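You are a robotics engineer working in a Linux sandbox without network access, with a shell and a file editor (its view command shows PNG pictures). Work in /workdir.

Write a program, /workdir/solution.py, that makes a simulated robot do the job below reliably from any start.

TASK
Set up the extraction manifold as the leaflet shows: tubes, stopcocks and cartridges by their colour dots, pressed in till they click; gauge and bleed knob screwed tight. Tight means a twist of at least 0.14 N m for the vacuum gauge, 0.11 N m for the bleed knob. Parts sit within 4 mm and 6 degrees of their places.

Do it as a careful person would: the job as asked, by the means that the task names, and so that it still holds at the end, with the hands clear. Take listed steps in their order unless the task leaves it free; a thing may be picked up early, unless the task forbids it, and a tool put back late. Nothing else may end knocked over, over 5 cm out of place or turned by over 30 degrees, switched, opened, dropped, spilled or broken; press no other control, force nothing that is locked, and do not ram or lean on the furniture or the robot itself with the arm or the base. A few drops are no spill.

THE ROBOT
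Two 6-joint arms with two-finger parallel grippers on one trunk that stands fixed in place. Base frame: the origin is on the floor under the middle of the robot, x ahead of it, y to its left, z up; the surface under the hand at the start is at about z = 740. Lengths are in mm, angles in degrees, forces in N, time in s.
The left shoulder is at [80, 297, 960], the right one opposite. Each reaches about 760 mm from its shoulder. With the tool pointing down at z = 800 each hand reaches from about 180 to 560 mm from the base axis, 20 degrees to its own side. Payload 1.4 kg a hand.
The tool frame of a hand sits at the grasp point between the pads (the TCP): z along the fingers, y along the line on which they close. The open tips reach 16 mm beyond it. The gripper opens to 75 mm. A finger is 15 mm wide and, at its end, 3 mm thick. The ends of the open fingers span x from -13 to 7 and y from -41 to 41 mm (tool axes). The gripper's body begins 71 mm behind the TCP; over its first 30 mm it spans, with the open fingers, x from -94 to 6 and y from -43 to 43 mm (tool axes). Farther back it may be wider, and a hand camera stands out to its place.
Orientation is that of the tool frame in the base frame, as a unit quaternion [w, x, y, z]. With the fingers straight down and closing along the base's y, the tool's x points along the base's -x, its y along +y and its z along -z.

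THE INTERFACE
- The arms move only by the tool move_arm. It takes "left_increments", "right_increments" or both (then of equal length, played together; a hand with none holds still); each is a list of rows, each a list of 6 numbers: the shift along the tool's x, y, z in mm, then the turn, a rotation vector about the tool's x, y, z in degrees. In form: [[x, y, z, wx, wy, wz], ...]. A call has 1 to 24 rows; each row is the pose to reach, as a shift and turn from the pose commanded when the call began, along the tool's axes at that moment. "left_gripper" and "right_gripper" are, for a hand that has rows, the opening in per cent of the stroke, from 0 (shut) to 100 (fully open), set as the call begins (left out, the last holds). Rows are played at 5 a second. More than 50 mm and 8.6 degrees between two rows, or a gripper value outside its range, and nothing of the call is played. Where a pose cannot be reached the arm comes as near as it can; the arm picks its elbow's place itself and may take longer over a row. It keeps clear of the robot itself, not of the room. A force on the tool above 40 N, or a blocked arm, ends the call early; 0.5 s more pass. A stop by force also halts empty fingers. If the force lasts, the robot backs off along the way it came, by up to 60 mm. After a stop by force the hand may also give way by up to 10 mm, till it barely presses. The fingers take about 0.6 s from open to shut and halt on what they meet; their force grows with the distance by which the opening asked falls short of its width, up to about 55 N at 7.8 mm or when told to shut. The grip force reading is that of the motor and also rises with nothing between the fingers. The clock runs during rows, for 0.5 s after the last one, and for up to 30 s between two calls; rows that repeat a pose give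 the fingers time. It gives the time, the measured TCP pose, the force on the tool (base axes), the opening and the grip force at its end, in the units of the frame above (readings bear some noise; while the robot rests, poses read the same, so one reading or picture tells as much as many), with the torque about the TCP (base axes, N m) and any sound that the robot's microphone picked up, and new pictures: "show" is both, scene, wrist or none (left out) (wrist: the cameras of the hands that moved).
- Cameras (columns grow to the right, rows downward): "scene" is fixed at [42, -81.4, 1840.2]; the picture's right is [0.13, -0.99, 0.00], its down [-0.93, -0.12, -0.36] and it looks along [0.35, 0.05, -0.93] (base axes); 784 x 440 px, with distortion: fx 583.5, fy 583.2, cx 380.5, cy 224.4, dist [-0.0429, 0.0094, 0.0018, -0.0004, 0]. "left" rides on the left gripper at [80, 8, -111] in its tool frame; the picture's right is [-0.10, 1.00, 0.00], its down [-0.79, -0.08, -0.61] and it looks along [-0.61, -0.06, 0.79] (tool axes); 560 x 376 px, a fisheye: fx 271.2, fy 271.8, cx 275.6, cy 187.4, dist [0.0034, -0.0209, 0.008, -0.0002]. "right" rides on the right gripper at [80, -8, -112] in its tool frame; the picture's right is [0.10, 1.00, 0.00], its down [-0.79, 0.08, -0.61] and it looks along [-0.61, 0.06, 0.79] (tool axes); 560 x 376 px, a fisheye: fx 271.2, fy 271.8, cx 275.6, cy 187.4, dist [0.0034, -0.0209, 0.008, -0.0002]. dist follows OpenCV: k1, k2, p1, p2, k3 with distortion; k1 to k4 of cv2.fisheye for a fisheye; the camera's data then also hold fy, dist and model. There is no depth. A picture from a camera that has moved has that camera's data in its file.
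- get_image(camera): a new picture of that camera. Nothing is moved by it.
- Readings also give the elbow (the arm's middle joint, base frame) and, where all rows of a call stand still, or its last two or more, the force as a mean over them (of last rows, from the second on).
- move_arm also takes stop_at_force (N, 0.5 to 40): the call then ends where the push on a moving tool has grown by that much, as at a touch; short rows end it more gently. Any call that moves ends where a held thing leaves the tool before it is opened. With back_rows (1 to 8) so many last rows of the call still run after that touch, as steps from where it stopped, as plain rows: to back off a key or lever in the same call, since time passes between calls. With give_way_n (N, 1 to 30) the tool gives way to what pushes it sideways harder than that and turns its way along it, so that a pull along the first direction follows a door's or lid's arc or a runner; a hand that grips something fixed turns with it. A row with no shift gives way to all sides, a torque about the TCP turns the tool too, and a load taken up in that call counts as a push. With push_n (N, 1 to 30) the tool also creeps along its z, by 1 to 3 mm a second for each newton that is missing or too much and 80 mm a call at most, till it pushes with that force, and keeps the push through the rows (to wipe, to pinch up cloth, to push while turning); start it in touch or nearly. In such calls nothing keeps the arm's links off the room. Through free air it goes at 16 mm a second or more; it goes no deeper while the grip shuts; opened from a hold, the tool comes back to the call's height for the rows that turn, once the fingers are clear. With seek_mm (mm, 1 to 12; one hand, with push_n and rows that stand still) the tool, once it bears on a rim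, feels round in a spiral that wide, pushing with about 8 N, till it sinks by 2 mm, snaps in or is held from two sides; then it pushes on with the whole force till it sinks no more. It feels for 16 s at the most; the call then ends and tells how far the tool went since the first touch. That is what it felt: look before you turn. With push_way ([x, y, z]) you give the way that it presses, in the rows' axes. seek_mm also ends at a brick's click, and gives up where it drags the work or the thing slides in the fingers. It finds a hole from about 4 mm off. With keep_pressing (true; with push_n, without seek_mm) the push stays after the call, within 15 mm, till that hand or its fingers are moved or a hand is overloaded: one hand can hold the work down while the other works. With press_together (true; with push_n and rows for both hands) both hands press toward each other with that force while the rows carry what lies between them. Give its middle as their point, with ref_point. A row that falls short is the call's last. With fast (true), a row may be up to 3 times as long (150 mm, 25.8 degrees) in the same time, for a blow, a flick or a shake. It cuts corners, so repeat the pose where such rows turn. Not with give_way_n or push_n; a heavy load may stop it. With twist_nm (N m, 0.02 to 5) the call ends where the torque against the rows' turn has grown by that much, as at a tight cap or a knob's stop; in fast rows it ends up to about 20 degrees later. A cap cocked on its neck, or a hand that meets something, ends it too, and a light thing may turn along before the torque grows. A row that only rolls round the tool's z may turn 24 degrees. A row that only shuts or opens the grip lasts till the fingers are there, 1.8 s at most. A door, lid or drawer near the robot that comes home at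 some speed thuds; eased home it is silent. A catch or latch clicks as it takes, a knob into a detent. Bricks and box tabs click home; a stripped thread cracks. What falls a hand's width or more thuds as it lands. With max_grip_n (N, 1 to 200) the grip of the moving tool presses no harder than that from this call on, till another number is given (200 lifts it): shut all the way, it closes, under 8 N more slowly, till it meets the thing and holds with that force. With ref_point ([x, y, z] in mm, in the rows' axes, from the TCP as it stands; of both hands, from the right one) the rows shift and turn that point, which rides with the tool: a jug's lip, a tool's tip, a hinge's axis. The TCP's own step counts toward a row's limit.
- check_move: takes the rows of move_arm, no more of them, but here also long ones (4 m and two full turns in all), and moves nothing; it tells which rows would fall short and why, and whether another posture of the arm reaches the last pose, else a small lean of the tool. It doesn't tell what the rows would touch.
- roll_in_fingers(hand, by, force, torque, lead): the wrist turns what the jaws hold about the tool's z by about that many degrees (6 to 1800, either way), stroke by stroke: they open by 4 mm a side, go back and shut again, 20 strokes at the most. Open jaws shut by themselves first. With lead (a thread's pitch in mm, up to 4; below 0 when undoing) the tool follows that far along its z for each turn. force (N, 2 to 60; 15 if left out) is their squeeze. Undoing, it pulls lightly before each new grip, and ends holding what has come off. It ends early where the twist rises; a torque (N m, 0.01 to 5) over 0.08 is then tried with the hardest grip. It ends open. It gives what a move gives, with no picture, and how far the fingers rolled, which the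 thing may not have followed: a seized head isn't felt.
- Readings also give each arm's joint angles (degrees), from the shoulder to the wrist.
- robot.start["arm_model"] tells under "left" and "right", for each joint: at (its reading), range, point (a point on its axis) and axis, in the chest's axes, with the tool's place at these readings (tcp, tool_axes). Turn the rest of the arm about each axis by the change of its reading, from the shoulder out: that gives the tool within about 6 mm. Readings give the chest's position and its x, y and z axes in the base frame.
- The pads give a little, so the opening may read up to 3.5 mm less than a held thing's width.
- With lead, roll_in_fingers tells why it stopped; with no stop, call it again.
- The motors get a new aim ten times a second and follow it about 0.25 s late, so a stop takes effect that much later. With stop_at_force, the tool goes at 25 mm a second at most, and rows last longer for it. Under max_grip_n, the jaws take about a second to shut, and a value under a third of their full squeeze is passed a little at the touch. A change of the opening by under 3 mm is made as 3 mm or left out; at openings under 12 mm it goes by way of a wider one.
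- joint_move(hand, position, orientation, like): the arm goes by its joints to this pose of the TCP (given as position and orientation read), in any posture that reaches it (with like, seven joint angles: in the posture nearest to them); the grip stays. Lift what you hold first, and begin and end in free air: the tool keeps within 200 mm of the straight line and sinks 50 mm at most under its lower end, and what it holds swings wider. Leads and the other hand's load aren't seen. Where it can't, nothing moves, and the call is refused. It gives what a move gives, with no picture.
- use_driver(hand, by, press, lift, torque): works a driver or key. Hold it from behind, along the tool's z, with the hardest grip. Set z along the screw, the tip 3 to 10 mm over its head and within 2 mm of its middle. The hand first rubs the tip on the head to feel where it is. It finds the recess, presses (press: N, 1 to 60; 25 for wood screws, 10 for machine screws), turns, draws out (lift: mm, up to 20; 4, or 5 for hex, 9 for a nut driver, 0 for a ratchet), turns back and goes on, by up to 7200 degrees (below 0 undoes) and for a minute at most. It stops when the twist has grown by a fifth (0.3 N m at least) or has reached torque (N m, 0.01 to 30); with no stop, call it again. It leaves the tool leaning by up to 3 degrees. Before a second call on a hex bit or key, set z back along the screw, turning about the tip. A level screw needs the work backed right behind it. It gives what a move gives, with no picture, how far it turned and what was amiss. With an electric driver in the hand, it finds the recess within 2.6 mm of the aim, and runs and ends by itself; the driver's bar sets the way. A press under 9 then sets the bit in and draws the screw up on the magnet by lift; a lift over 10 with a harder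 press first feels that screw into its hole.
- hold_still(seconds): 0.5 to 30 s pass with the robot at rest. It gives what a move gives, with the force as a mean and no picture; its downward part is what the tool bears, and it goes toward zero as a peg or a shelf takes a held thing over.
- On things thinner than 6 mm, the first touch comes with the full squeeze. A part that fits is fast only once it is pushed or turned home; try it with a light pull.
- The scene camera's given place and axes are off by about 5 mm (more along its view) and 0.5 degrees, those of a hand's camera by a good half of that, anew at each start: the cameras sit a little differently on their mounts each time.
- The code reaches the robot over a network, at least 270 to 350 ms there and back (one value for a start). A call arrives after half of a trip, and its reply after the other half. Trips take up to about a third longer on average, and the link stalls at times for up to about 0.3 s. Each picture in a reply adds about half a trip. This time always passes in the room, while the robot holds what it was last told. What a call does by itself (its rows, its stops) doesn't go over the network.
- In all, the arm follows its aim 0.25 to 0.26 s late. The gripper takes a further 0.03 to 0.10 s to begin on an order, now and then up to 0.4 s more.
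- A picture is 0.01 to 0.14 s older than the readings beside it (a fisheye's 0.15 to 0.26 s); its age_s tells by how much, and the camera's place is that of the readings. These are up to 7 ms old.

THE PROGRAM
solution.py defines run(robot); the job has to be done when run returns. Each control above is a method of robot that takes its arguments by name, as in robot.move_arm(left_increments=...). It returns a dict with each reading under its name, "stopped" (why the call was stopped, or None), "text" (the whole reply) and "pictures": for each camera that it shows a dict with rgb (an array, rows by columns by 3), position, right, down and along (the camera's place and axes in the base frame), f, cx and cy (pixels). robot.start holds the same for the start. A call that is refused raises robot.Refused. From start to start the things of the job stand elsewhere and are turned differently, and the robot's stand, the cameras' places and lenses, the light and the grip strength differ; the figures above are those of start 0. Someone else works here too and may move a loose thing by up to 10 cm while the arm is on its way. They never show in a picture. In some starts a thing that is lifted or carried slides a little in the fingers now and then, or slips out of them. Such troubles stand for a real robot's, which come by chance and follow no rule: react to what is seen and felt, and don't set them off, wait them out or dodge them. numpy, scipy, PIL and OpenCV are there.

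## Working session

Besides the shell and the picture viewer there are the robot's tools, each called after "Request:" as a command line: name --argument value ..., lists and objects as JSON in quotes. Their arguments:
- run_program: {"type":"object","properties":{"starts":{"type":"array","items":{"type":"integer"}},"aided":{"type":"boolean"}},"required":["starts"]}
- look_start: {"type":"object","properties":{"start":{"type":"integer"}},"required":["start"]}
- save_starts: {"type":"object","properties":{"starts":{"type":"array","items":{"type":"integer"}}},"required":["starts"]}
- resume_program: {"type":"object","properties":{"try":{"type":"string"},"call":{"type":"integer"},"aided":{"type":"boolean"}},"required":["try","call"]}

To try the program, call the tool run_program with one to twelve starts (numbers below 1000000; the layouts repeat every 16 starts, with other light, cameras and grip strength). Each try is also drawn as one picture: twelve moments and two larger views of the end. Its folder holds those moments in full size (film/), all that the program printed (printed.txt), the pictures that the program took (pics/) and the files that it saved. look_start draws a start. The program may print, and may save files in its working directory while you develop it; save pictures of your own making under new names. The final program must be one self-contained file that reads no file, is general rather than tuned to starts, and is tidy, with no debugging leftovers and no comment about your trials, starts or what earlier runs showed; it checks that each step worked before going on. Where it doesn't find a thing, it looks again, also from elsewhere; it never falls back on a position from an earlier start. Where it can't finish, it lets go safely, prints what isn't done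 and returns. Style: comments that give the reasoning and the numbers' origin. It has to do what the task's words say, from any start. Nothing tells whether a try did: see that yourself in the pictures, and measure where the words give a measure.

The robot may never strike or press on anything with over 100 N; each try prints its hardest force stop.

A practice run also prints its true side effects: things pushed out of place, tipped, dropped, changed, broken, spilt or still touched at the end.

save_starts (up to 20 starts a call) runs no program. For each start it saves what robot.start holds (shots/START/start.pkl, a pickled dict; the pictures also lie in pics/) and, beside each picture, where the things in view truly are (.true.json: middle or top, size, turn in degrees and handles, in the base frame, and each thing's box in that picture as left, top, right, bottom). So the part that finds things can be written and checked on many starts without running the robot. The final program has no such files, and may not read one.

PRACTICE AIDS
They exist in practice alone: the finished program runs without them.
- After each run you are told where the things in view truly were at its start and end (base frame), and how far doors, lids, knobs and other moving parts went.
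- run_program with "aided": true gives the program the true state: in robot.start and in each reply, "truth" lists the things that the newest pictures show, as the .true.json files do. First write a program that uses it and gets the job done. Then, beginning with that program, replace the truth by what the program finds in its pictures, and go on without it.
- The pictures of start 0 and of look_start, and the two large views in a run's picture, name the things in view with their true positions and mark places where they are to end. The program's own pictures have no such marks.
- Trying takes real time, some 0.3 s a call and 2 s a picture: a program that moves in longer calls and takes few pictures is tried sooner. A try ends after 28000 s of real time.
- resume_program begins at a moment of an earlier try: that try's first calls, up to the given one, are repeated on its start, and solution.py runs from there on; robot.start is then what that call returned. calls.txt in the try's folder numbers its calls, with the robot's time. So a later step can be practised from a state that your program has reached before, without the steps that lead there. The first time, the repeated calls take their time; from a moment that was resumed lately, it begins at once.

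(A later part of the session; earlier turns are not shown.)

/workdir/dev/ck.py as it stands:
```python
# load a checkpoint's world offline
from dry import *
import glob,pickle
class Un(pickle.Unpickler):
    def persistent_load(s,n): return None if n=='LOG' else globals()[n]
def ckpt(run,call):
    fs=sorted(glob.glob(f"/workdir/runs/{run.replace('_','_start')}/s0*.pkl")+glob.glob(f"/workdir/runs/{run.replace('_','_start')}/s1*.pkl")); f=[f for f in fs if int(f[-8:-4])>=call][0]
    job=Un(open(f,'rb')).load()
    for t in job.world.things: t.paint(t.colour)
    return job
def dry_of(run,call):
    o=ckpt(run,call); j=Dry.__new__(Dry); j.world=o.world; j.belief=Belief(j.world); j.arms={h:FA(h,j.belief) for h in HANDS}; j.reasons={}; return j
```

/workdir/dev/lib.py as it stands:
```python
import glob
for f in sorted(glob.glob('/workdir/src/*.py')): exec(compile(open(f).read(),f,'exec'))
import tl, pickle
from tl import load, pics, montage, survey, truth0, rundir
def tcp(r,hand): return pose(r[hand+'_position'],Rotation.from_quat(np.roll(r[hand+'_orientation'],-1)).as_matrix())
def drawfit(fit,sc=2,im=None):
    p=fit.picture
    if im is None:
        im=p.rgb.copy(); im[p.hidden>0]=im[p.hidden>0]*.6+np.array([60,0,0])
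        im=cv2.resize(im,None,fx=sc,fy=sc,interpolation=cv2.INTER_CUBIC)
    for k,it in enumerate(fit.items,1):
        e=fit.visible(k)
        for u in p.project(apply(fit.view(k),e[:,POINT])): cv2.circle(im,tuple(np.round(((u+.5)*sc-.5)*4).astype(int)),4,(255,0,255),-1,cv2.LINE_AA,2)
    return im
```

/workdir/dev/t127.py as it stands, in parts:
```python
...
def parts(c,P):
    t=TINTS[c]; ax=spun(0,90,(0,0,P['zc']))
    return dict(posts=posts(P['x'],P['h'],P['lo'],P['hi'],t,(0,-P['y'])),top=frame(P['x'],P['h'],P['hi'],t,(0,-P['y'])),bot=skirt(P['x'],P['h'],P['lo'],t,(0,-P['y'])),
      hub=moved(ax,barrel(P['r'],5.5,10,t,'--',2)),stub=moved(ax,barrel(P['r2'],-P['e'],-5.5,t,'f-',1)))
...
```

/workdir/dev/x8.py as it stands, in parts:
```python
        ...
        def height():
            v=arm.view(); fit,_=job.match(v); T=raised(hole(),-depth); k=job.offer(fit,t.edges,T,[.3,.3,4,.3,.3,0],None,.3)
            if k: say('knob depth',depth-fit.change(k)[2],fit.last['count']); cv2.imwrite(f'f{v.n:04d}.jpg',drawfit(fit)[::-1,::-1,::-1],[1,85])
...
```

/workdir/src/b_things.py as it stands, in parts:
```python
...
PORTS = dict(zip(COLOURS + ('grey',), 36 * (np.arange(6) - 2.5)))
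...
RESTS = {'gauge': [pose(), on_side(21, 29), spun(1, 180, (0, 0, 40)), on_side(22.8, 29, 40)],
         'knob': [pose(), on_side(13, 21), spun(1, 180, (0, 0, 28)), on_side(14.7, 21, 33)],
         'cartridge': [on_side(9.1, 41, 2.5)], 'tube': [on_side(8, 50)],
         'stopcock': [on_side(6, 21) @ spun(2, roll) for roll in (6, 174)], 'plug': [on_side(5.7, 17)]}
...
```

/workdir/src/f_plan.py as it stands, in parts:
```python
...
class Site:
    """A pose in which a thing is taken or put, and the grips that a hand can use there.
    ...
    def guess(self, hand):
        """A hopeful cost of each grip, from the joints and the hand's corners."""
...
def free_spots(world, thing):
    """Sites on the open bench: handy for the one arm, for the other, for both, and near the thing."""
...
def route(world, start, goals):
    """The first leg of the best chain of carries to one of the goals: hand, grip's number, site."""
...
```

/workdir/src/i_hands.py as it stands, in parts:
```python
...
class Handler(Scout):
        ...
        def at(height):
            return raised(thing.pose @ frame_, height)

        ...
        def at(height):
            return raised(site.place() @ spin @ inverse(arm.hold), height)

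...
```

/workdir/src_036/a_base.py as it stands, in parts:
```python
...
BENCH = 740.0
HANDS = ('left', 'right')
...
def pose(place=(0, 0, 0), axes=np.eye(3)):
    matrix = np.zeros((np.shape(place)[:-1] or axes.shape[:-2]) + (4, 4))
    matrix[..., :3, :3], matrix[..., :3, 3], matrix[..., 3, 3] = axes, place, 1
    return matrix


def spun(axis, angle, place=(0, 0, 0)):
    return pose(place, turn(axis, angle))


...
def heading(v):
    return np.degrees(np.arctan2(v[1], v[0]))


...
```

Request:
run_program --starts '[0,3,6,9]'

```text
start 0: the program ran to its end; ended at 1330 s after 567 calls; force stops 0; side effects: none; picture: runs/037_start0/film.png
truly, at the start (base frame, mm): manifold rack middle [443.0, -416.0, 794.0], turned -66.0 degrees; manifold lid middle [598.0, -369.0, 761.0], turned -98.0 degrees; red collection tube middle [439.0, 209.0, 794.0], turned -87.0 degrees; yellow collection tube middle [444.0, 126.0, 794.0], turned -87.0 degrees; green collection tube middle [434.0, 293.0, 794.0], turned -87.0 degrees; blue collection tube middle [441.0, 167.0, 794.0], turned -87.0 degrees; purple collection tube middle [436.0, 251.0, 794.0], turned -87.0 degrees; red stopcock middle [342.0, 162.0, 779.0], turned -87.0 degrees; red extraction cartridge middle [388.0, 248.0, 781.0], turned -87.0 degrees; yellow stopcock middle [335.0, 287.0, 779.0], turned -87.0 degrees; yellow extraction cartridge middle [393.0, 165.0, 781.0], turned -87.0 degrees; green stopcock middle [345.0, 120.0, 779.0], turned -87.0 degrees; green extraction cartridge middle [391.0, 206.0, 781.0], turned -87.0 degrees; blue stopcock middle [337.0, 245.0, 779.0], turned -87.0 degrees; blue extraction cartridge middle [396.0, 123.0, 781.0], turned -87.0 degrees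; purple stopcock middle [340.0, 203.0, 779.0], turned -87.0 degrees
truly, at the end (base frame, mm): manifold rack middle [443.0, -416.0, 794.0], turned -66.0 degrees; manifold lid middle [470.0, -84.0, 865.0], turned -85.0 degrees; red collection tube middle [439.0, 209.0, 794.0], turned -87.0 degrees; yellow collection tube middle [448.0, 126.0, 794.0], turned -86.0 degrees; green collection tube middle [434.0, 293.0, 794.0], turned -87.0 degrees; blue collection tube middle [441.0, 167.0, 794.0], turned -87.0 degrees; purple collection tube middle [436.0, 251.0, 794.0], turned -87.0 degrees; red stopcock middle [297.0, -146.0, 745.0], turned -49.0 degrees; red extraction cartridge middle [388.0, 248.0, 781.0], turned -87.0 degrees; yellow stopcock middle [335.0, 287.0, 779.0], turned -87.0 degrees; yellow extraction cartridge middle [393.0, 165.0, 781.0], turned -87.0 degrees; green stopcock middle [298.0, -449.0, 745.0], turned -114.0 degrees; green extraction cartridge middle [391.0, 207.0, 781.0], turned -87.0 degrees; blue stopcock middle [337.0, 245.0, 779.0], turned -87.0 degrees; blue extraction cartridge middle [396.0, 123.0, 781.0], turned -87.0 degrees; purple stopcock middle [472.0, -138.0, 896.0], turned -84.0 degrees
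purple stopcock True  ; green stopcock False gave up on the green stopcock: the green stopcock slipped out ; red stopcock False gave up on the red stopcock: the red stopcock slipped out ; calls 568 real 1886s cpu 137s troubles 5

start 3: the program ran to its end; ended at 1161 s after 466 calls; force stops 0; side effects: none; picture: runs/037_start3/film.png
truly, at the start (base frame, mm): manifold rack middle [409.0, -432.0, 794.0], turned 2.0 degrees; manifold lid middle [599.0, -384.0, 761.0], turned -95.0 degrees; red collection tube middle [586.0, 179.0, 794.0], turned -107.0 degrees; yellow collection tube middle [562.0, 99.0, 794.0], turned -107.0 degrees; green collection tube middle [611.0, 259.0, 794.0], turned -107.0 degrees; blue collection tube middle [574.0, 139.0, 794.0], turned -107.0 degrees; purple collection tube middle [599.0, 219.0, 794.0], turned -107.0 degrees; red stopcock middle [479.0, 168.0, 779.0], turned -107.0 degrees; red extraction cartridge middle [553.0, 233.0, 781.0], turned -107.0 degrees; yellow stopcock middle [516.0, 288.0, 779.0], turned -107.0 degrees; yellow extraction cartridge middle [528.0, 153.0, 781.0], turned -107.0 degrees; green stopcock middle [467.0, 128.0, 779.0], turned -107.0 degrees; green extraction cartridge middle [540.0, 193.0, 781.0], turned -107.0 degrees; blue stopcock middle [504.0, 248.0, 779.0], turned -107.0 degrees; blue extraction cartridge middle [516.0, 113.0, 781.0], turned -107.0 degrees; purple stopcock middle [491.0, 208.0, 779.0], turned -107.0 degrees
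truly, at the end (base frame, mm): manifold rack middle [409.0, -432.0, 794.0], turned 2.0 degrees; manifold lid middle [596.0, -381.0, 761.0], turned -93.0 degrees; red collection tube middle [586.0, 179.0, 794.0], turned -107.0 degrees; yellow collection tube middle [561.0, 99.0, 794.0], turned -107.0 degrees; green collection tube middle [611.0, 259.0, 794.0], turned -107.0 degrees; blue collection tube middle [573.0, 139.0, 794.0], turned -107.0 degrees; purple collection tube middle [598.0, 219.0, 794.0], turned -107.0 degrees; red stopcock middle [597.0, -291.0, 792.0], turned -93.0 degrees; red extraction cartridge middle [552.0, 233.0, 781.0], turned -107.0 degrees; yellow stopcock middle [516.0, 288.0, 779.0], turned -107.0 degrees; yellow extraction cartridge middle [527.0, 153.0, 781.0], turned -107.0 degrees; green stopcock middle [594.0, -363.0, 792.0], turned -93.0 degrees; green extraction cartridge middle [540.0, 193.0, 781.0], turned -107.0 degrees; blue stopcock middle [503.0, 248.0, 779.0], turned -107.0 degrees; blue extraction cartridge middle [515.0, 113.0, 781.0], turned -107.0 degrees; purple stopcock middle [526.0, 101.0, 781.0], turned -29.0 degrees
purple stopcock False the purple stopcock is not to be seen ; green stopcock True  ; red stopcock True  ; calls 467 real 1764s cpu 165s troubles 5

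start 6: the program ran to its end; ended at 855 s after 367 calls; force stops 0; side effects: none; picture: runs/037_start6/film.png
truly, at the start (base frame, mm): manifold rack middle [433.0, -443.0, 794.0], turned -96.0 degrees; manifold lid middle [640.0, -530.0, 761.0], turned -144.0 degrees; red collection tube middle [506.0, 160.0, 794.0], turned -77.0 degrees; yellow collection tube middle [525.0, 78.0, 794.0], turned -77.0 degrees; green collection tube middle [487.0, 242.0, 794.0], turned -77.0 degrees; blue collection tube middle [516.0, 119.0, 794.0], turned -77.0 degrees; purple collection tube middle [497.0, 201.0, 794.0], turned -77.0 degrees; red stopcock middle [419.0, 97.0, 779.0], turned -77.0 degrees; red extraction cartridge middle [450.0, 190.0, 781.0], turned -77.0 degrees; yellow stopcock middle [391.0, 220.0, 779.0], turned -77.0 degrees; yellow extraction cartridge middle [469.0, 108.0, 781.0], turned -77.0 degrees; green stopcock middle [428.0, 56.0, 779.0], turned -77.0 degrees; green extraction cartridge middle [459.0, 149.0, 781.0], turned -77.0 degrees; blue stopcock middle [400.0, 179.0, 779.0], turned -77.0 degrees; blue extraction cartridge middle [478.0, 67.0, 781.0], turned -77.0 degrees; purple stopcock middle [409.0, 138.0, 779.0], turned -77.0 degrees
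truly, at the end (base frame, mm): manifold rack middle [433.0, -443.0, 794.0], turned -96.0 degrees; manifold lid middle [484.0, -173.0, 865.0], turned -92.0 degrees; red collection tube middle [506.0, 160.0, 794.0], turned -77.0 degrees; yellow collection tube middle [525.0, 78.0, 794.0], turned -77.0 degrees; green collection tube middle [487.0, 242.0, 794.0], turned -77.0 degrees; blue collection tube middle [516.0, 119.0, 794.0], turned -77.0 degrees; purple collection tube middle [497.0, 201.0, 794.0], turned -77.0 degrees; red stopcock middle [484.0, -83.0, 896.0], turned -89.0 degrees; red extraction cartridge middle [450.0, 190.0, 781.0], turned -77.0 degrees; yellow stopcock middle [391.0, 220.0, 779.0], turned -77.0 degrees; yellow extraction cartridge middle [469.0, 108.0, 781.0], turned -77.0 degrees; green stopcock middle [431.0, 60.0, 775.0], turned 110.0 degrees; green extraction cartridge middle [459.0, 149.0, 781.0], turned -77.0 degrees; blue stopcock middle [400.0, 179.0, 779.0], turned -77.0 degrees; blue extraction cartridge middle [478.0, 67.0, 781.0], turned -77.0 degrees; purple stopcock middle [479.0, -227.0, 896.0], turned -93.0 degrees
purple stopcock True  ; green stopcock False no hand gets at the green stopcock ; red stopcock True  ; calls 368 real 1362s cpu 108s troubles 4

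start 9: the program ran to its end; ended at 1368 s after 552 calls; force stops 0; side effects: none; picture: runs/037_start9/film.png
truly, at the start (base frame, mm): manifold rack middle [408.0, -457.0, 794.0], turned -163.0 degrees; manifold lid middle [651.0, -383.0, 761.0], turned -93.0 degrees; red collection tube middle [428.0, 171.0, 794.0], turned -94.0 degrees; yellow collection tube middle [422.0, 87.0, 794.0], turned -94.0 degrees; green collection tube middle [435.0, 255.0, 794.0], turned -94.0 degrees; blue collection tube middle [425.0, 129.0, 794.0], turned -94.0 degrees; purple collection tube middle [432.0, 213.0, 794.0], turned -94.0 degrees; red stopcock middle [326.0, 137.0, 779.0], turned -94.0 degrees; red extraction cartridge middle [384.0, 217.0, 781.0], turned -94.0 degrees; yellow stopcock middle [336.0, 262.0, 779.0], turned -94.0 degrees; yellow extraction cartridge middle [377.0, 133.0, 781.0], turned -94.0 degrees; green stopcock middle [323.0, 95.0, 779.0], turned -94.0 degrees; green extraction cartridge middle [381.0, 175.0, 781.0], turned -94.0 degrees; blue stopcock middle [333.0, 220.0, 779.0], turned -94.0 degrees; blue extraction cartridge middle [374.0, 91.0, 781.0], turned -94.0 degrees; purple stopcock middle [329.0, 178.0, 779.0], turned -94.0 degrees
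truly, at the end (base frame, mm): manifold rack middle [408.0, -457.0, 794.0], turned -163.0 degrees; manifold lid middle [590.0, -381.0, 761.0], turned -92.0 degrees; red collection tube middle [428.0, 171.0, 794.0], turned -94.0 degrees; yellow collection tube middle [422.0, 87.0, 794.0], turned -94.0 degrees; green collection tube middle [435.0, 255.0, 794.0], turned -94.0 degrees; blue collection tube middle [425.0, 129.0, 794.0], turned -94.0 degrees; purple collection tube middle [432.0, 213.0, 794.0], turned -94.0 degrees; red stopcock middle [479.0, 367.0, 745.0], turned -82.0 degrees; red extraction cartridge middle [384.0, 217.0, 781.0], turned -94.0 degrees; yellow stopcock middle [336.0, 262.0, 779.0], turned -94.0 degrees; yellow extraction cartridge middle [377.0, 133.0, 781.0], turned -94.0 degrees; green stopcock middle [588.0, -364.0, 792.0], turned -89.0 degrees; green extraction cartridge middle [381.0, 175.0, 781.0], turned -94.0 degrees; blue stopcock middle [333.0, 220.0, 779.0], turned -94.0 degrees; blue extraction cartridge middle [374.0, 91.0, 781.0], turned -94.0 degrees; purple extraction cartridge middle [355.0, 348.0, 749.0], turned -141.0 degrees
purple stopcock False the purple stopcock is not to be seen ; green stopcock True  ; red stopcock False gave up on the red stopcock: the red stopcock is not quite where it seemed ; calls 553 real 2256s cpu 147s troubles 9
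```

```bash
cd /workdir/dev; cat ov.sh; grep -E ">> (seize|put|relocate|drag)|TROUBLE|DRILL|found .*stopcock|CHECKPOINT|max_grip_n': 25" ../runs/037_start0/trace.txt | cut -c1-150 | sed -n 1,90p
```

```text
#!/bin/bash
# ov.sh run [pattern]
grep -E "${2:-TROUBLE|>> (drag|relocate)}" /workdir/runs/${1/_/_start}/trace.txt | sed -e 's/  */ /g' -e 's/\[ /[/g' -e 's/ [0-9]*s\]/]/' | cut -c1-${W:-150}
[60 243s] CHECKPOINT fit_into_tank lid
[60 244s] >> drag lid@bench[ 598.5 -374.8  739.3]
[71 279s] >> relocate lid
[73 287s] >> seize lid@bench[ 580.6 -322.8  739.8] right lean-10 tilt0 h40
[80 308s] >> put lid@tank[  0.   0. 104.]
[92 351s] CHECKPOINT fit_on_lid purple stopcock
[92 351s] >> seize purple stopcock@tray[-21. -48.  22.] right lean30 tilt0 h29
[100 374s] >> put purple stopcock@lid[54.  0. 35.]
[103 392s] DRILL drop purple stopcock [357.3 -61.5 866.6]
[105 397s] TROUBLE the purple stopcock slipped out
[105 397s] >> relocate purple stopcock
[113 429s] found purple stopcock in 111 38 0.72 [346.3 -43.4 746. ] [-1.  -0.3  0. ] -74.8
[113 430s] >> seize purple stopcock@bench[346.2 -43.5 745.9] right lean-90 tilt0 h31
[125 474s] >> put purple stopcock@bench[ 365.5 -476.8  746. ]
[137 531s] >> relocate purple stopcock
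[142 549s] found purple stopcock in 142 44 0.88 [ 369.2 -480.1  746. ] [-0.5 -0.9  0. ] -31.0
[142 550s] >> seize purple stopcock@bench[ 369.7 -479.6  745.7] right lean55 tilt0 h31
[150 567s] >> put purple stopcock@tray[-21. -48.  22.]
[165 625s] >> relocate purple stopcock
[176 676s] >> seize purple stopcock@tray[-21. -48.  22.] right lean35 tilt0 h29
[182 698s] >> put purple stopcock@lid[54.  0. 35.]
[200 772s] CHECKPOINT fit_on_lid green stopcock
[201 773s] >> seize green stopcock@tray[ 63. -48.  22.] right lean20 tilt0 h29
[209 789s] >> put green stopcock@lid[-18.   0.  35.]
[210 796s] DRILL drop green stopcock [360.1  45.9 887.4]
[212 799s] TROUBLE the green stopcock slipped out
[212 799s] >> relocate green stopcock
[217 814s] found green stopcock in 217 48 0.92 [335.3 -13.5 746. ] [-1.  0.  0.] -90.6
[227 847s] r 1 d [ 0.  -0.2 -0.5] err [ 0.3 -0.4 -0.6] 0.6 at [313.7 -19.4 758.1] F [-0.4 -1.1  1.3] T [-2  3  1] gap 20.9 {'max_grip_n': 25, 'open': 
[234 878s] >> relocate green stopcock
[236 883s] found green stopcock in 236 39 0.89 [ 317.1 -457.9  746. ] [-0.8  0.6  0. ] -124.3
[242 899s] r 1 d [ 0.2  0.4 -0.4] err [ 1.   0.3 -0.3] 0.1 at [ 297.3 -449.9  758.6] F [-0.5  0.9  0.5] T [0 0 1] gap 20.9 {'max_grip_n': 25, 'open': 
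[247 917s] >> relocate green stopcock
[251 930s] found green stopcock in 251 50 0.96 [ 315.7 -460.2  746. ] [-0.7  0.7  0. ] -133.4
[257 946s] r 1 d [ 0.2  0.2 -0.2] err [-0.5 -0.8 -0.2] 0.5 at [ 295.5 -449.6  758.4] F [-0.1 -0.1  1.5] T [-4 -3  1] gap 20.9 {'max_grip_n': 25, 'open
[262 963s] >> relocate green stopcock
[264 967s] found green stopcock in 264 42 0.95 [ 317.5 -458.3  746. ] [-0.8  0.5  0. ] -123.1
[270 980s] r 1 d [ 0.1  0.4 -0.3] err [0.3 0.2 0.1] 0.2 at [ 297.2 -450.3  758.9] F [ 0.6 -0.4  0.3] T [-1  1  1] gap 21.1 {'max_grip_n': 25, 'open': 
[275 994s] >> relocate green stopcock
[277 998s] found green stopcock in 277 45 0.9 [ 318.5 -453.8  746. ] [-0.9  0.4  0. ] -114.7
[283 1011s] r 1 d [ 0.8  0.4 -0.2] err [ 0.4 -0.2  0.5] 0.4 at [ 296.2 -449.4  759.4] F [-0.9  0.3  0.3] T [-2 -2  1] gap 21.1 {'max_grip_n': 25, 'ope
[288 1027s] >> relocate green stopcock
[292 1039s] found green stopcock in 292 45 0.87 [ 315.4 -460.9  746. ] [-0.7  0.7  0. ] -135.5
[298 1057s] r 1 d [ 0.4  0.2 -0.4] err [1.1 0.4 0.5] 0.4 at [ 297.5 -449.2  759.2] F [0.6 0.6 0.7] T [0 0 1] gap 21.1 {'max_grip_n': 25, 'open': 0.0}
[303 1069s] >> relocate green stopcock
[305 1074s] found green stopcock in 305 38 0.86 [ 317.3 -458.2  746. ] [-0.8  0.6  0. ] -127.7
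[311 1089s] r 1 d [ 0.2  0.8 -0.6] err [ 0.3  0.6 -0.1] 0.3 at [ 297.3 -448.2  758.8] F [0.9 0.  0.1] T [ 2 -4  3] gap 20.8 {'max_grip_n': 25, 'open':
[316 1101s] >> relocate green stopcock
[318 1105s] found green stopcock in 318 39 0.89 [ 318.5 -458.6  746. ] [-0.8  0.5  0. ] -122.9
[324 1119s] r 1 d [-0.8 -0.4 -0.7] err [-0.1  0.1  0.5] 0.2 at [ 298.2 -449.7  759.4] F [0.2 0.2 2.5] T [ 3  0 -5] gap 20.8 {'max_grip_n': 25, 'open':
[330 1134s] >> relocate green stopcock
[332 1138s] found green stopcock in 332 45 0.85 [ 316.3 -461.2  746. ] [-0.8  0.6  0. ] -130.4
[338 1151s] r 1 d [-0.3 -0.3 -0.5] err [-0.8  0.3  0.2] 0.5 at [ 296.3 -450.   759.1] F [ 0.6 -0.3  0.1] T [-1  0  0] gap 20.9 {'max_grip_n': 25, 'ope
[343 1166s] TROUBLE gave up on the green stopcock: the green stopcock slipped out
[343 1166s] CHECKPOINT fit_on_lid red stopcock
[343 1166s] >> seize red stopcock@tray[ 21. -48.  22.] left lean20 tilt0 h29
[351 1187s] >> put red stopcock@lid[-90.   0.  35.]
[353 1200s] DRILL drop red stopcock [439.9  60.4 905.9]
[355 1205s] TROUBLE the red stopcock slipped out
[355 1205s] >> relocate red stopcock
[358 1212s] found red stopcock in 358 38 0.86 [423.2  92.6 773.7] [-0.8 -0.6  0. ] -39.3
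[369 1261s] r 1 d [-1.1 -2.  -1.5] err [1.1 2.2 0.8] 0.7 at [405.2  78.4 788.6] F [-1.3 -1.9  1.2] T [-1 -2  0] gap 22.2 {'max_grip_n': 25, 'open': 0.
[377 1294s] >> relocate red stopcock
[390 1347s] found red stopcock in 384 48 0.91 [ 311.2 -135.4  746. ] [-0.8 -0.7  0. ] -48.9
[396 1365s] r 1 d [ 1.1  0.4 -0.1] err [-0.5  0.4 -0.6] 0.2 at [ 296.7 -153.6  757.9] F [ 0.5 -0.5  0.2] T [1 1 3] gap 21.1 {'max_grip_n': 25, 'open':
[401 1383s] >> relocate red stopcock
[414 1430s] found red stopcock in 408 42 0.81 [ 315.2 -135.7  746. ] [-0.8 -0.6 -0. ] -55.7
[420 1448s] r 1 d [ 0.2  0.4 -0.3] err [0.  0.3 0.1] 0.4 at [ 299.2 -152.   758.9] F [-1.   0.6 -0.6] T [0 0 1] gap 21.1 {'max_grip_n': 25, 'open': 0.
[425 1465s] >> relocate red stopcock
[438 1508s] found red stopcock in 438 49 0.94 [ 316.  -140.8  746. ] [-0.9 -0.4  0. ] -67.5
[444 1526s] r 1 d [ 0.3 -0.3 -0.3] err [ 0.1 -1.  -1.1] 0.3 at [ 298.5 -154.   757.6] F [ 0.4  0.1 -0.2] T [ 2  2 -3] gap 21.3 {'max_grip_n': 25, 'ope
[449 1543s] >> relocate red stopcock
[456 1570s] found red stopcock in 456 43 0.81 [ 312.5 -134.3  746. ] [-0.8 -0.6 -0. ] -54.0
[467 1607s] r 1 d [1.1 0.2 0.4] err [ 1.8  0.5 -0.5] 0.4 at [ 298.4 -150.7  758.3] F [-0.6 -0.3  0.3] T [-4  0  0] gap 21.1 {'max_grip_n': 25, 'open':
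[472 1621s] >> relocate red stopcock
[485 1667s] found red stopcock in 485 46 0.88 [ 316.6 -142.   746. ] [-0.9 -0.4  0. ] -66.9
[491 1686s] r 1 d [-0.1  0.  -0.3] err [ 0.   0.1 -0. ] 0.1 at [ 298.8 -154.1  758.6] F [0.1 0.1 0.2] T [ 1 -1  0] gap 21.2 {'max_grip_n': 25, 'open':
[496 1700s] >> relocate red stopcock
[503 1719s] found red stopcock in 503 44 0.83 [ 313.1 -134.5  746. ] [-0.8 -0.6  0. ] -53.1
[514 1748s] r 1 d [ 0.1 -0.2 -1.2] err [ 0.2 -0.  -0.8] 0.2 at [ 298.6 -151.9  758. ] F [0.  0.4 0.3] T [-5 -1 -2] gap 21.1 {'max_grip_n': 25, 'open':
[519 1759s] >> relocate red stopcock
[528 1788s] found red stopcock in 528 39 0.74 [ 316.2 -138.2  746. ] [-0.9 -0.5 -0. ] -60.8
[539 1820s] r 1 d [0.2 0.5 0.5] err [0.1 0.  0. ] 0.2 at [ 299.3 -153.4  758.8] F [-0.6  0.5  0.6] T [-5 -4  2] gap 20.9 {'max_grip_n': 25, 'open': 0.
[544 1834s] >> relocate red stopcock
[551 1852s] found red stopcock in 551 43 0.81 [ 311.7 -134.6  746. ] [-0.8 -0.6  0. ] -52.0
[562 1876s] r 1 d [ 1.2 -0.1 -0.3] err [ 0.1 -0.2 -1. ] 0.4 at [ 297.1 -153.1  757.7] F [ 0.9 -0.8  0.4] T [ 0  3 -2] gap 20.9 {'max_grip_n': 25, 'ope
[567 1886s] TROUBLE gave up on the red stopcock: the red stopcock slipped out
```

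```bash
cd /workdir/dev; cat dry.py; cat md.py; grep -n "def tool_pose" -A6 ../src/*.py; grep -n "^LIMITS\|^RANGES\|^FINGER\|^BODY" -A2 ../src/d_arm.py; grep -n "def hand_balls" -A22 ../src/d_arm.py
```

```text
# offline dry run of the planner with a fake robot
from t10 import full
from lib import *
import sys,time,copy,traceback
np.set_printoptions(precision=0,suppress=True)
def world_of(s):
    o=full(s); w=World()
    for a,b in zip(w.things,o.things):
        a.paint(b.colour); a.pose=b.pose.copy()
        if b.seat is not None: a.seat=w.tray; a.depth=770-a.pose[2,3]
    if s==15: w.stand.pose=pose((0,-60,0))@w.stand.pose
    w.stocked=True; w.mark_borders(); return w
class FA(Arm):
    def __init__(s,hand,belief):
        s.hand,s.belief=hand,belief; s.load=s.hold=s.grasp=None; s.refuge=0; s.heard=''; s.gap=75; s.joints=PARKED.astype(float); s.read=s.aim=links(hand,s.joints)[6]; s.torque=np.zeros(3); s.n=0; s.rows=0; s.lag=0.
        s.mount=pose((80,0,-111))
    def play(s,rows,opening=None,**o):
        s.aim=s.aim@from_row(np.array(rows[-1],float)); s.sense(s.aim); s.n+=1; s.rows+=len(rows)
        if leeway(s.joints).min()<-1: OUT.append(f'LIMIT{leeway(s.joints).min():.0f}')
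        if opening is not None: s.gap=opening or WIDTH[0]
        s.heard+='snap'; return True
    def view(s): return None
    def press(s,f): s.heard+='snap'
WIDTH=[0]; OUT=[]
class Dry(Job):
    def __init__(s,n):
        s.world=world_of(n); s.belief=Belief(s.world); s.arms={h:FA(h,s.belief) for h in HANDS}; s.reasons={}
    def survey(s): pass
    def match(s,*a): return None,s.world.things
    def confirm(s,*a): pass
    def start_thread(s,arm,site): Job.start_thread(s,arm,site); arm.line(raised(arm.place(),-9)); return True
    def click_home(s,arm,site): arm.line(raised(arm.place(),-3)); arm.load.done=True; return True
    def seize(s,arm,site,n):
        t=site.table; WIDTH[0]=t.width[n]; s.c=site.best(arm.hand,t.key[n])[0]
        OUT.append(f"{site.thing.kind[:3]}:{arm.hand[0]}{t.lean[n]:.0f}"+(f"t{t.tilt[n]:.0f}" if t.tilt[n] else '')+(f"h{t.height[n]:.0f}" if site.thing.kind in('cartridge','gauge','knob') else ''))
        Job.seize(s,arm,site,n)
    def put(s,arm,site):
        c=site.spin_for(arm.hand,arm.hold,arm.span)[0]+s.c
        OUT[-1]+=(f"({c:.0f})" if c>14 else '')+('' if site.seat in(s.world.tank,s.world.lid) or (site.seat is s.world.rack and abs(site.local[0,3]-PORTS[site.thing.colour])<1) else '>'+(site.seat.kind if site.seat else f'bench{site.at[:2,3]}^{site.at[2,2]:.0f}'))
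        OUT[-1]+=f's{site.slide}' if site.slide else ''
        Job.put(s,arm,site)
    def lower(s,arm,T,step): arm.line(raised(T,4) if arm.load else T,step)
    def screw(s,t):
        w=s.world; hole=pose((*VALVE_HOLES[t.kind],BLOCK_TOP-THREADS[t.kind][1]))
        h,f,a=best_stroke(Site(w,t,w.tank,hole)); OUT.append(f'screw:{h[0]}{a}@{np.degrees(np.arcsin(-f[2,0])):.0f}'); t.done=True; t.pose=w.tank.pose@hole
    def fetch(s,site): WIDTH[0]=30; OUT.append('fetch'); Job.fetch(s,site); t=site.thing; t.pose=spun(2,heading(t.pose[:,2]),t.pose[:3,3]*(1,1,0)+BENCH*EZ)@RESTS[t.kind][np.random.randint(len(RESTS[t.kind]))]
    def relocate(s,t,sites=()): t.astray=False
    def attempt(s,step,things):
        r=Job.attempt(s,step,things); OUT.append('|'); return r
_bd=best_drag
def best_drag(w,site):
    r=_bd(w,site); OUT.append('drag:'+(f"{r[0][0]}{'hook' if r[2] else 'pinch'}x{r[1][0,3]:.0f}L{np.degrees(np.arcsin(-r[1][2,0])):.0f}t{np.degrees(np.arcsin(r[1][2,1])):.0f}{r[3][:2]}" if r else 'NONE')); return r
import lib; lib.best_drag=best_drag
_fw=find_way
WAYS=[]
def find_way(hand,start,end,gap,solids,opening=None,load=None,harm=None):
    t=time.time(); w=_fw(hand,start,end,gap,solids,opening,load,harm)
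    if harm:
        P=np.array([links(hand,a+(b-a)*s)[6] for a,b in zip(w,w[1:]) for s in np.linspace(0,1,15)]); z=np.array([apply(T,load[:,:3])[:,2].min()-BENCH for T in P]); WAYS.append((P,z))
        if VERB: OUT.append(f'<{len(w)-1}l z{z.max():.0f} {time.time()-t:.0f}s>')
    return w
VERB=1; lib.find_way=find_way
_ti=Trouble.__init__
def ti(s,m): OUT.append(f'!{m}!'); Exception.__init__(s,m)
Trouble.__init__=ti
if __name__=='__main__':
  for n in map(int,sys.argv[1:]):
    OUT.clear(); t0=time.time(); j=Dry(n)
    try: j.assemble(); j.finish()
    except Exception: traceback.print_exc()
    print(n,' '.join(OUT)[:1500],f"[{time.time()-t0:.0f}s {sum(a.n for a in j.arms.values())} calls {sum(a.rows for a in j.arms.values())} rows]",flush=True)
# md.py kind reps [layouts]: dry planner on things dropped along their carry
from dry import *
import dry, mc
dry.VERB=0
def case(n,kind,rep):
    rng=np.random.default_rng(100*n+rep); j=Dry(n); w=j.world; T=w.tank.pose
    mc.stage(j,kind if kind in('gauge','knob','tube') else 'lid')
    order=[w.plug]+[t for k in('stopcock','cartridge') for t in sorted(w.parts[k],key=lambda t:-PORTS[t.colour])]
    t=getattr(w,kind) if kind not in TRAY_ROWS else w.parts[kind][rng.integers(5)]
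    if t in order:
        w.lid.pose=raised(T,LID_HEIGHT); w.lid.done=True
        for o in order[:order.index(t)]: o.pose=w.lid.pose@pose((PORTS[o.colour or 'grey'],0,62 if o.kind=='cartridge' else 35)); o.seat=w.lid; o.done=True
    if kind=='tube':
        for o in w.parts['tube']:
            if PORTS[o.colour]>PORTS[t.colour]: o.pose=w.rack.pose@pose((PORTS[o.colour],0,4)); o.seat=w.rack; o.done=True
    goal=apply(T,(*VALVE_HOLES[kind],0) if kind in VALVE_HOLES else (PORTS[t.colour or 'grey'],0,0))
    others=Solids([s for o in w.placed([t]) for s in o.solids()]); large=Solids([s for o in w.placed([w.leaflet]) if o.kind not in RESTS for s in o.solids(clear=False)])
    for _ in range(300):
        p=(t.pose[:3,3]+(goal-t.pose[:3,3])*rng.uniform(.2,1)+rng.normal(0,55,3) if not MOVE else t.pose[:3,3]+turn(2,rng.uniform(0,360))@EX*rng.uniform(50,100)); p[2]=large.top(p[None])[0]
        R=RESTS[kind][rng.integers(len(RESTS[kind]))]; P=spun(2,rng.uniform(0,360),p)@R; pts=skin(t.solids(raised(P,3)))[:,:3]
        if MOVE and (p[2]>BENCH or (np.abs(apply(inverse(T),p)[:2])<(118,45)).all()): continue
        if others.distance(pts,10).min()>.5 and pts[:,0].min()>178: break
    t.pose=P; t.seat=None; t.depth=0 if p[2]==BENCH else w.sunk(t); return j,t,p
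MOVE=sys.argv[1][0]=='+'
if __name__=='__main__':
  kind=sys.argv[1].strip('+'); bad=tot=0
  for n in list(map(int,sys.argv[3:])) or range(16):
    for rep in range(int(sys.argv[2])):
        j,t,p=case(n,kind,rep); w=j.world; OUT.clear(); t0=time.time(); h=heading(t.pose[:,2]); up=t.pose[2,2]; loc=apply(inverse(w.tank.pose),p)
        try: (j.fit_valve if kind in VALVE_HOLES else j.fit_tube if kind=='tube' else j.fit_on_lid)(t); ok=True
        except (Trouble,AssertionError): ok=False
        tot+=1; bad+=not ok
        print('ok ' if ok else 'BAD',n,rep,p,'tank',loc[:2],f'h{h:.0f}^{up:.1f}',' '.join(OUT)[-130:],f'{time.time()-t0:.0f}s',flush=True)
  print('SUM',kind,bad,tot)
../src/a_base.py:99:def tool_pose(place, azimuth, lean):
../src/a_base.py-100-    """Fingers down, closing level, their tips swung forward by lean toward the azimuth."""
../src/a_base.py-101-    return pose(place, turn(2, azimuth) @ turn(1, 180 - lean))
../src/a_base.py-102-
../src/a_base.py-103-
6:RANGES = np.array([[-148, 173], [-88, 118], [2, 175], [-88, 88], [2, 178], [-118, 118]]) + (0.3, -0.3)
7-# Plans keep inside these: the elbow and the wrist's yaw stop short of the postures in which they lose
8-# a direction, and the roll short of its end by what its reading may be off.
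9:LIMITS = np.array([[-148, 173], [-88, 118], [28, 175], [-88, 88], [12, 168], [-115, 115.0]])
10-STROKE, PAD_GIVE = 75.0, 4.0
11-# How hard each joint pulls toward its aim, in N m a radian, from pressing on fixed things.
--
121:FINGER = finger_points()
122:BODY = box_points((-94, 6), (-43, 43), (-92, -62), 11)
123-# The forearm and the wrist's motors, in the frames of their links.
124-ARM_BALLS = {2: np.vstack([balls((0, 0, 0), (60, 0, 60), 50), balls((60, 0, 60), (245, 0, 60), 45)]),
140:def hand_balls(hand, gap):
141-    """The hand as small and large balls; the small ones grow away from the tips, whose place is known best."""
142-    points = np.vstack([FINGER + (0, gap / 2, 0), FINGER * (1, -1, 1) - (0, gap / 2, 0), BODY])
143-    camera = camera_place(hand)
144-    return (np.column_stack([points, np.clip((6 - points[:, 2]) * 0.04, 0, 4)]),
145-            np.vstack([balls((-OFFSET, 0, -110), (-OFFSET, 0, -180), 38), balls((-10, 0, -117), camera, 11),
146-                       balls(camera, camera, 26)]))
```

```bash
cd /workdir/dev; cat > t133.py <<'E'
from ck import *
j=dry_of('037_0',200); w=j.world; t=[t for t in w.parts['stopcock'] if t.colour=='green'][0]
p=np.array(eval(sys.argv[1])+(BENCH,))
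for R in RESTS['stopcock']:
    row=[]
    for a in range(0,360,30):
        t.pose=spun(2,a,p)@R; t.seat=None; t.depth=0; t0=time.time()
        s=Site(w,t,None,t.pose); leg=route(w,s,[Site(w,t,w.lid,pose((PORTS['green'],0,35)),7)])
        row.append(f"{a}:"+('NONE' if not leg else f"{leg[0][0]}{s.table.lean[leg[1]]:.0f}>{leg[2].seat.kind if leg[2].seat else 'b%.0f'%heading(leg[2].at[:,2])}")+f'({time.time()-t0:.0f}s)')
    print(p,' '.join(row),flush=True)
E
export OMP_NUM_THREADS=1; python t133.py 300,-450 > o1.txt & python t133.py 320,-15; wait; cat o1.txt
```

```text
[320. -15. 740.] 0:NONE(1s) 30:NONE(1s) 60:l90>b120(1s) 90:NONE(1s) 120:l-50>b120(1s) 150:NONE(1s) 180:NONE(1s) 210:NONE(1s) 240:NONE(1s) 270:NONE(1s) 300:NONE(1s) 330:NONE(1s)
[320. -15. 740.] 0:NONE(1s) 30:NONE(1s) 60:NONE(1s) 90:NONE(1s) 120:NONE(1s) 150:NONE(1s) 180:NONE(1s) 210:r-90>b-120(1s) 240:r-90>b-120(1s) 270:r-50>b-120(1s) 300:r-90>b-120(1s) 330:r90>b-120(1s)
[ 300. -450.  740.] 0:NONE(1s) 30:r90>b-60(1s) 60:NONE(1s) 90:r-50>b-150(1s) 120:r-50>b-150(1s) 150:NONE(1s) 180:r-50>b-150(1s) 210:r55>tray(1s) 240:r55>tray(1s) 270:r55>tray(1s) 300:r55>tray(1s) 330:NONE(1s)
[ 300. -450.  740.] 0:r90>b-90(1s) 30:r-90>b-120(1s) 60:r-90>b-120(1s) 90:r-50>b-150(1s) 120:r-50>b-150(1s) 150:NONE(1s) 180:r-50>b-150(1s) 210:r55>tray(1s) 240:r55>tray(1s) 270:r55>tray(1s) 300:r55>tray(1s) 330:r90>b-90(1s)
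```

```bash
cd /workdir/dev; cat > t134.py <<'E'
from ck import *
import lib
j=dry_of('037_0',200); w=j.world; t=[t for t in w.parts['stopcock'] if t.colour=='green'][0]
p=np.array((320,-15,BENCH)); t.pose=spun(2,180,p)@RESTS['stopcock'][0]; t.seat=None; t.depth=0
nm=lambda s: f"{s.seat.kind if s.seat else 'b'}{s.local[:2,3]}h{heading(s.at[:,2]) if not s.seat else heading(s.local[:,0]):.0f}r{s.at[2,0]:.0f}"
_t=transfer
def tr(a,b):
    r=_t(a,b); g=min((a.guess(h).min(1)+b.guess(h).min(1)).min() for h in HANDS); print(nm(a),nm(b),round(g,1),round(r[0],1),r[1],a.table.lean[r[2]],a.table.height[r[2]]); return r
lib.transfer=tr
s=Site(w,t,None,t.pose); goal=Site(w,t,w.lid,pose((PORTS['green'],0,35)),7); print(route(w,s,[goal]))
for x in [s]+free_spots(w,t)[:40:3]:
    print(nm(x),[(h[0],sorted(set(x.table.lean[np.isfinite(x.guess(h)[:,0])].astype(int)))[::3]) for h in HANDS].__repr__().replace('np.int64','').replace('(','').replace(')','')[:200])
E
python t134.py | cut -c1-220
```

```text
b[341. -15.]h180r-1 b[336.   3.]h-120r-1 21.7 inf left -180.0 29.0
b[341. -15.]h180r-1 b[320. -18.]h120r-1 21.7 inf left -180.0 29.0
b[341. -15.]h180r-1 b[426. 357.]h120r-1 23.0 inf left -180.0 29.0
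b[341. -15.]h180r-1 b[320. -33.]h120r-1 21.7 inf left -180.0 29.0
b[341. -15.]h180r-1 b[436. 360.]h180r-1 21.7 inf left -180.0 29.0
b[341. -15.]h180r-1 b[295. -21.]h90r-1 22.3 inf left -180.0 29.0
b[341. -15.]h180r-1 b[433. 364.]h150r-1 22.4 inf left -180.0 29.0
b[341. -15.]h180r-1 b[310. -21.]h90r-1 22.4 inf left -180.0 29.0
b[341. -15.]h180r-1 b[292. -10.]h30r-1 27.9 inf left -180.0 29.0
b[341. -15.]h180r-1 b[320.  18.]h-120r-1 21.6 inf left -180.0 29.0
b[341. -15.]h180r-1 b[320.   3.]h-120r-1 21.6 inf left -180.0 29.0
b[341. -15.]h180r-1 b[343.  -4.]h-150r-1 21.9 inf left -180.0 29.0
b[341. -15.]h180r-1 b[328.  -4.]h-150r-1 21.9 inf left -180.0 29.0
b[341. -15.]h180r-1 b[328.  11.]h-150r-1 21.9 inf left -180.0 29.0
b[341. -15.]h180r-1 b[328. -10.]h150r-1 21.8 inf left -180.0 29.0
b[341. -15.]h180r-1 b[328. -26.]h150r-1 21.8 inf left -180.0 29.0
b[341. -15.]h180r-1 b[310.  21.]h-90r-1 22.3 inf left -180.0 29.0
b[341. -15.]h180r-1 b[ 433. -266.]h150r-1 22.3 inf left -180.0 29.0
b[341. -15.]h180r-1 b[325.   6.]h-90r-1 22.3 inf left -180.0 29.0
b[341. -15.]h180r-1 b[300. -18.]h60r-1 23.0 inf left -180.0 29.0
b[341. -15.]h180r-1 b[331.  -0.]h180r-1 22.5 38.8 right -90.0 31.0
b[331.  -0.]h180r-1 b[336.   3.]h-120r-1 21.7 inf left -180.0 29.0
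b[341. -15.]h180r-1 b[331. -15.]h180r-1 22.5 38.8 right -90.0 31.0
b[331. -15.]h180r-1 b[336.   3.]h-120r-1 21.7 inf left -180.0 29.0
b[341. -15.]h180r-1 b[316. -30.]h180r-1 22.6 inf left -180.0 29.0
b[341. -15.]h180r-1 b[300.  18.]h-60r-1 23.0 inf left -180.0 29.0
b[341. -15.]h180r-1 b[300.   3.]h-60r-1 23.0 inf left -180.0 29.0
b[341. -15.]h180r-1 b[426. 378.]h-120r-1 22.5 inf left -180.0 29.0
b[341. -15.]h180r-1 b[ 344. -513.]h60r-1 23.3 39.4 right -90.0 31.0
b[ 344. -513.]h60r-1 b[336.   3.]h-120r-1 22.5 inf left -180.0 29.0
b[341. -15.]h180r-1 b[415. 381.]h-90r-1 23.2 inf left -180.0 29.0
b[341. -15.]h180r-1 b[404. 393.]h-60r-1 25.0 inf left -180.0 29.0
b[341. -15.]h180r-1 b[307.  11.]h-30r-1 24.3 inf left -180.0 29.0
b[331. -15.]h180r-1 b[320. -18.]h120r-1 21.7 inf left -180.0 29.0
b[331.  -0.]h180r-1 b[320. -18.]h120r-1 21.7 inf left -180.0 29.0
b[331. -15.]h180r-1 b[426. 357.]h120r-1 23.0 inf left -180.0 29.0
b[331.  -0.]h180r-1 b[426. 357.]h120r-1 23.0 inf left -180.0 29.0
b[331. -15.]h180r-1 b[320. -33.]h120r-1 21.7 inf left -180.0 29.0
b[331.  -0.]h180r-1 b[320. -33.]h120r-1 21.7 inf left -180.0 29.0
b[ 344. -513.]h60r-1 b[ 344. -477.]h-60r-1 23.7 inf left -180.0 29.0
b[331. -15.]h180r-1 b[436. 360.]h180r-1 21.7 inf left -180.0 29.0
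b[331.  -0.]h180r-1 b[436. 360.]h180r-1 21.7 inf left -180.0 29.0
b[ 344. -513.]h60r-1 b[ 355. -474.]h-90r-1 24.3 inf left -180.0 29.0
None
b[341. -15.]h180r-1 ['l', [-95, -80], 'r', [-95, -80]]
b[ 394. -255.]h0r-1 ['l', [], 'r', [70, 85, 100, 115, 130]]
b[394. 375.]h0r-1 ['l', [70, 85, 100, 115, 130], 'r', []]
b[292. -10.]h30r-1 ['l', [-120, -105, -65, 90, 110], 'r', [80, 105, 120]]
b[ 344. -513.]h60r-1 ['l', [], 'r', [-125, -110, -95, -80, -65, 100, 115, 130]]
b[320. -33.]h120r-1 ['l', [-105, -90, -75, -60], 'r', [-110, -95, -80, 90, 105, 120]]
b[ 433. -266.]h150r-1 ['l', [], 'r', [-115, -95, -80, -55]]
b[433. 364.]h150r-1 ['l', [-120, -105, -90, -75, -60], 'r', []]
b[436. 360.]h180r-1 ['l', [-115, -100, -85, -70, -55], 'r', []]
b[343.  -4.]h-150r-1 ['l', [-110, -80, 75, 90], 'r', [-110, -80, -65]]
b[320.   3.]h-120r-1 ['l', [-105, -90, 75, 90, 105], 'r', [-105, -90, -75, -60]]
b[325.   6.]h-90r-1 ['l', [75, 90, 105, 120], 'r', [-115, -100, -85, -70, -55]]
b[ 355. -474.]h-90r-1 ['l', [], 'r', [55, 70, 85, 100, 115, 130]]
b[300.  18.]h-60r-1 ['l', [75, 90, 105, 120], 'r', [-120, -100, -85, -70, -55, 85, 100]]
b[307.  11.]h-30r-1 ['l', [100, 115, 130], 'r', [-110, -95, 110, 125]]
```

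```bash
cd /workdir/dev; for r in 037_3 037_6 037_9; do echo == $r; W=130 ./ov.sh $r ">> (seize|put|drag)|TROUBLE|DRILL|found .*stopcock|max_grip_n': 25" | sed -e 's/stopcock/sc/g' -e 's/\] [lr] 1 d.*/] FETCH/'; done
```

```text
== 037_3
[102] >> drag lid@bench[587. -385.8 739. ]
[102] TROUBLE the lid is out of reach
[102] >> seize purple sc@tray[-21. -48. 22.] left lean20 tilt0 h29
[108] >> put purple sc@tray[-21. -48. 22.]
[118] >> seize purple sc@tray[-21. -48. 22.] right lean45 tilt0 h29
[127] >> put purple sc@lid[54. 0. 35.]
[129] DRILL drop purple sc [497.8 74.4 915. ]
[131] TROUBLE the purple sc slipped out
[263] TROUBLE the purple sc is not to be seen
[263] >> seize green sc@tray[63. -48. 22.] right lean35 tilt0 h29
[271] >> put green sc@lid[-18. 0. 35.]
[272] DRILL drop green sc [377.9 47.8 827.5]
[274] TROUBLE the green sc slipped out
[284] found green sc in 284 43 0.81 [276.1 88.3 746. ] [0.7 -0.7 -0. ] 45.3
[284] >> seize green sc@bench[276.8 88.9 745.9] right lean-50 tilt0 h31
[293] >> put green sc@tray[63. -48. 22.]
[315] >> seize green sc@tray[63. -48. 22.] left lean20 tilt0 h29
[321] >> put green sc@tray[63. -48. 22.]
[332] >> seize green sc@tray[63. -48. 22.] right lean35 tilt0 h29
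[343] >> put green sc@lid[-18. 0. 35.]
[365] >> seize red sc@tray[21. -48. 22.] right lean50 tilt0 h29
[374] >> put red sc@lid[-90. 0. 35.]
[375] DRILL drop red sc [395.5 164.7 803.9]
[377] TROUBLE the red sc slipped out
[382] found red sc in 382 42 0.95 [380.6 146. 746. ] [-0.9 0.4 0. ] -115.7
[382] >> seize red sc@bench[380.6 146. 746. ] left lean-50 tilt0 h31
[389] >> put red sc@bench[335.5 -78.2 746. ]
[400] found red sc in 400 48 0.96 [334.2 -77.6 746. ] [-0.5 0.9 0. ] -150.8
[400] >> seize red sc@bench[334.2 -77.5 746. ] right lean55 tilt0 h31
[411] >> put red sc@tray[63. -48. 22.]
[433] >> seize red sc@tray[63. -48. 22.] right lean25 tilt0 h29
[442] >> put red sc@lid[-90. 0. 35.]
== 037_6
[66] >> drag lid@bench[637.1 -533. 739.4]
[79] >> seize lid@bench[596.5 -566.1 739.7] right lean55 tilt0 h42
[86] >> put lid@tank[0. 0. 104.]
[103] >> seize purple sc@tray[-21. -48. 22.] right lean25 tilt0 h29
[113] >> put purple sc@lid[54. 0. 35.]
[115] DRILL drop purple sc [404.4 -117.6 898.7]
[117] TROUBLE the purple sc slipped out
[123] found purple sc in 123 44 0.85 [415.1 -85.4 746. ] [-0.8 0.6 0. ] -127.4
[123] >> seize purple sc@bench[416.1 -85.8 745.9] right lean55 tilt0 h31
[135] >> put purple sc@tray[-21. -48. 22.]
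[161] >> seize purple sc@tray[-21. -48. 22.] right lean25 tilt0 h29
[167] >> put purple sc@lid[54. 0. 35.]
[187] >> seize green sc@tray[63. -48. 22.] right lean20 tilt0 h29
[195] >> put green sc@lid[-18. 0. 35.]
[197] DRILL drop green sc [402.1 -85.1 874.2]
[199] TROUBLE the green sc slipped out
[205] found green sc in 205 42 0.81 [330.4 -51. 745.9] [0.1 -1. -0. ] 6.5
[212] FETCH
[220] found green sc in 220 40 0.8 [278.9 160.7 746. ] [0.8 -0.6 -0. ] 55.4
[220] >> seize green sc@bench[279.1 160.9 745.9] left lean90 tilt0 h31
[227] >> put green sc@bench[295. 171. 746.]
[242] found green sc in 242 46 0.85 [300.4 172.2 746. ] [-0. -1. -0.] -1.0
[242] >> seize green sc@bench[300.9 171.4 745.9] left lean55 tilt0 h31
[249] >> put green sc@tray[63. -48. 22.]
[275] found green sc in 275 44 0.79 [418.3 44.2 769.6] [1. 0.2 -0. ] 88.8
[275] TROUBLE no hand gets at the green sc
[275] >> seize red sc@tray[21. -48. 22.] right lean20 tilt0 h29
[285] >> put red sc@lid[-90. 0. 35.]
[286] DRILL drop red sc [432. 38.1 856.6]
[288] TROUBLE the red sc slipped out
[300] found red sc in 300 45 0.76 [302.2 7.8 746. ] [0.2 1. -0. ] 169.6
[300] >> seize red sc@bench[302.1 7.7 745.9] left lean55 tilt0 h31
[312] >> put red sc@tray[-21. -48. 22.]
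[335] >> seize red sc@tray[-21. -48. 22.] left lean35 tilt0 h29
[346] >> put red sc@lid[-90. 0. 35.]
== 037_9
[58] >> drag lid@bench[643.3 -389.2 739.5]
[70] >> drag lid@bench[584.6 -393.4 739.7]
[70] TROUBLE the lid is out of reach
[70] >> seize purple sc@tray[-21. -48. 22.] right lean25 tilt0 h29
[78] >> put purple sc@lid[54. 0. 35.]
[79] DRILL drop purple sc [256.9 106.7 823.6]
[81] TROUBLE the purple sc slipped out
[204] TROUBLE the purple sc is not to be seen
[204] >> seize green sc@tray[63. -48. 22.] right lean20 tilt0 h29
[213] >> put green sc@lid[-18. 0. 35.]
[216] DRILL drop green sc [383.4 -170.3 802.4]
[218] TROUBLE the green sc slipped out
[220] found green sc in 220 43 0.83 [303.8 -206.8 746. ] [0.6 0.8 -0. ] 145.5
[220] >> seize green sc@bench[304.2 -205.8 746. ] right lean90 tilt0 h31
[231] found green sc in 231 43 0.81 [305. -205.5 746. ] [0.5 0.8 0. ] 146.6
[231] TROUBLE the green sc was not seen where it had been
[231] >> seize green sc@bench[305. -205.6 746. ] right lean90 tilt0 h31
[242] >> put green sc@bench[325. -186. 746.]
[257] found green sc in 257 44 0.92 [326. -185. 746.] [-0. 1. 0.] -179.0
[257] >> seize green sc@bench[326.1 -185. 746. ] right lean55 tilt0 h31
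[269] >> put green sc@tray[63. -48. 22.]
[280] TROUBLE the tray was not seen where it had been
[280] >> put green sc@tray[63. -48. 22.]
[298] >> seize green sc@tray[63. -48. 22.] right lean20 tilt0 h29
[305] >> put green sc@lid[-18. 0. 35.]
[359] >> seize red sc@tray[21. -48. 22.] right lean20 tilt0 h29
[368] >> put red sc@lid[-90. 0. 35.]
[369] DRILL drop red sc [331.8 98.5 808.5]
[371] TROUBLE the red sc slipped out
[382] found red sc in 382 33 0.87 [281.4 19.2 742.9] [-0.8 0.5 0.3] -49.9
[388] TROUBLE the red sc is not quite where it seemed
[398] FETCH
[411] found red sc in 411 49 0.88 [327.6 -96.2 746. ] [0.1 1. 0. ] 174.3
[421] FETCH
[432] found red sc in 432 50 0.91 [298.2 -194.8 746. ] [0.9 0.3 0. ] 110.1
[442] FETCH
[453] found red sc in 453 52 0.95 [297.3 -197.6 746. ] [0.9 0.4 0. ] 115.0
[463] FETCH
[474] found red sc in 474 53 0.96 [297.3 -197.9 746. ] [0.9 0.4 0. ] 115.9
[484] FETCH
[495] found red sc in 495 54 0.98 [299.6 -198.2 746. ] [0.9 0.5 0. ] 119.0
[505] FETCH
[516] found red sc in 516 49 0.89 [300.2 -200.4 746. ] [0.8 0.5 0. ] 123.0
[526] FETCH
[538] found red sc in 538 52 0.93 [331. -95.1 746. ] [0. 1. 0.] 179.8
[544] FETCH
[552] TROUBLE gave up on the red sc: the red sc is not quite where it seemed
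```

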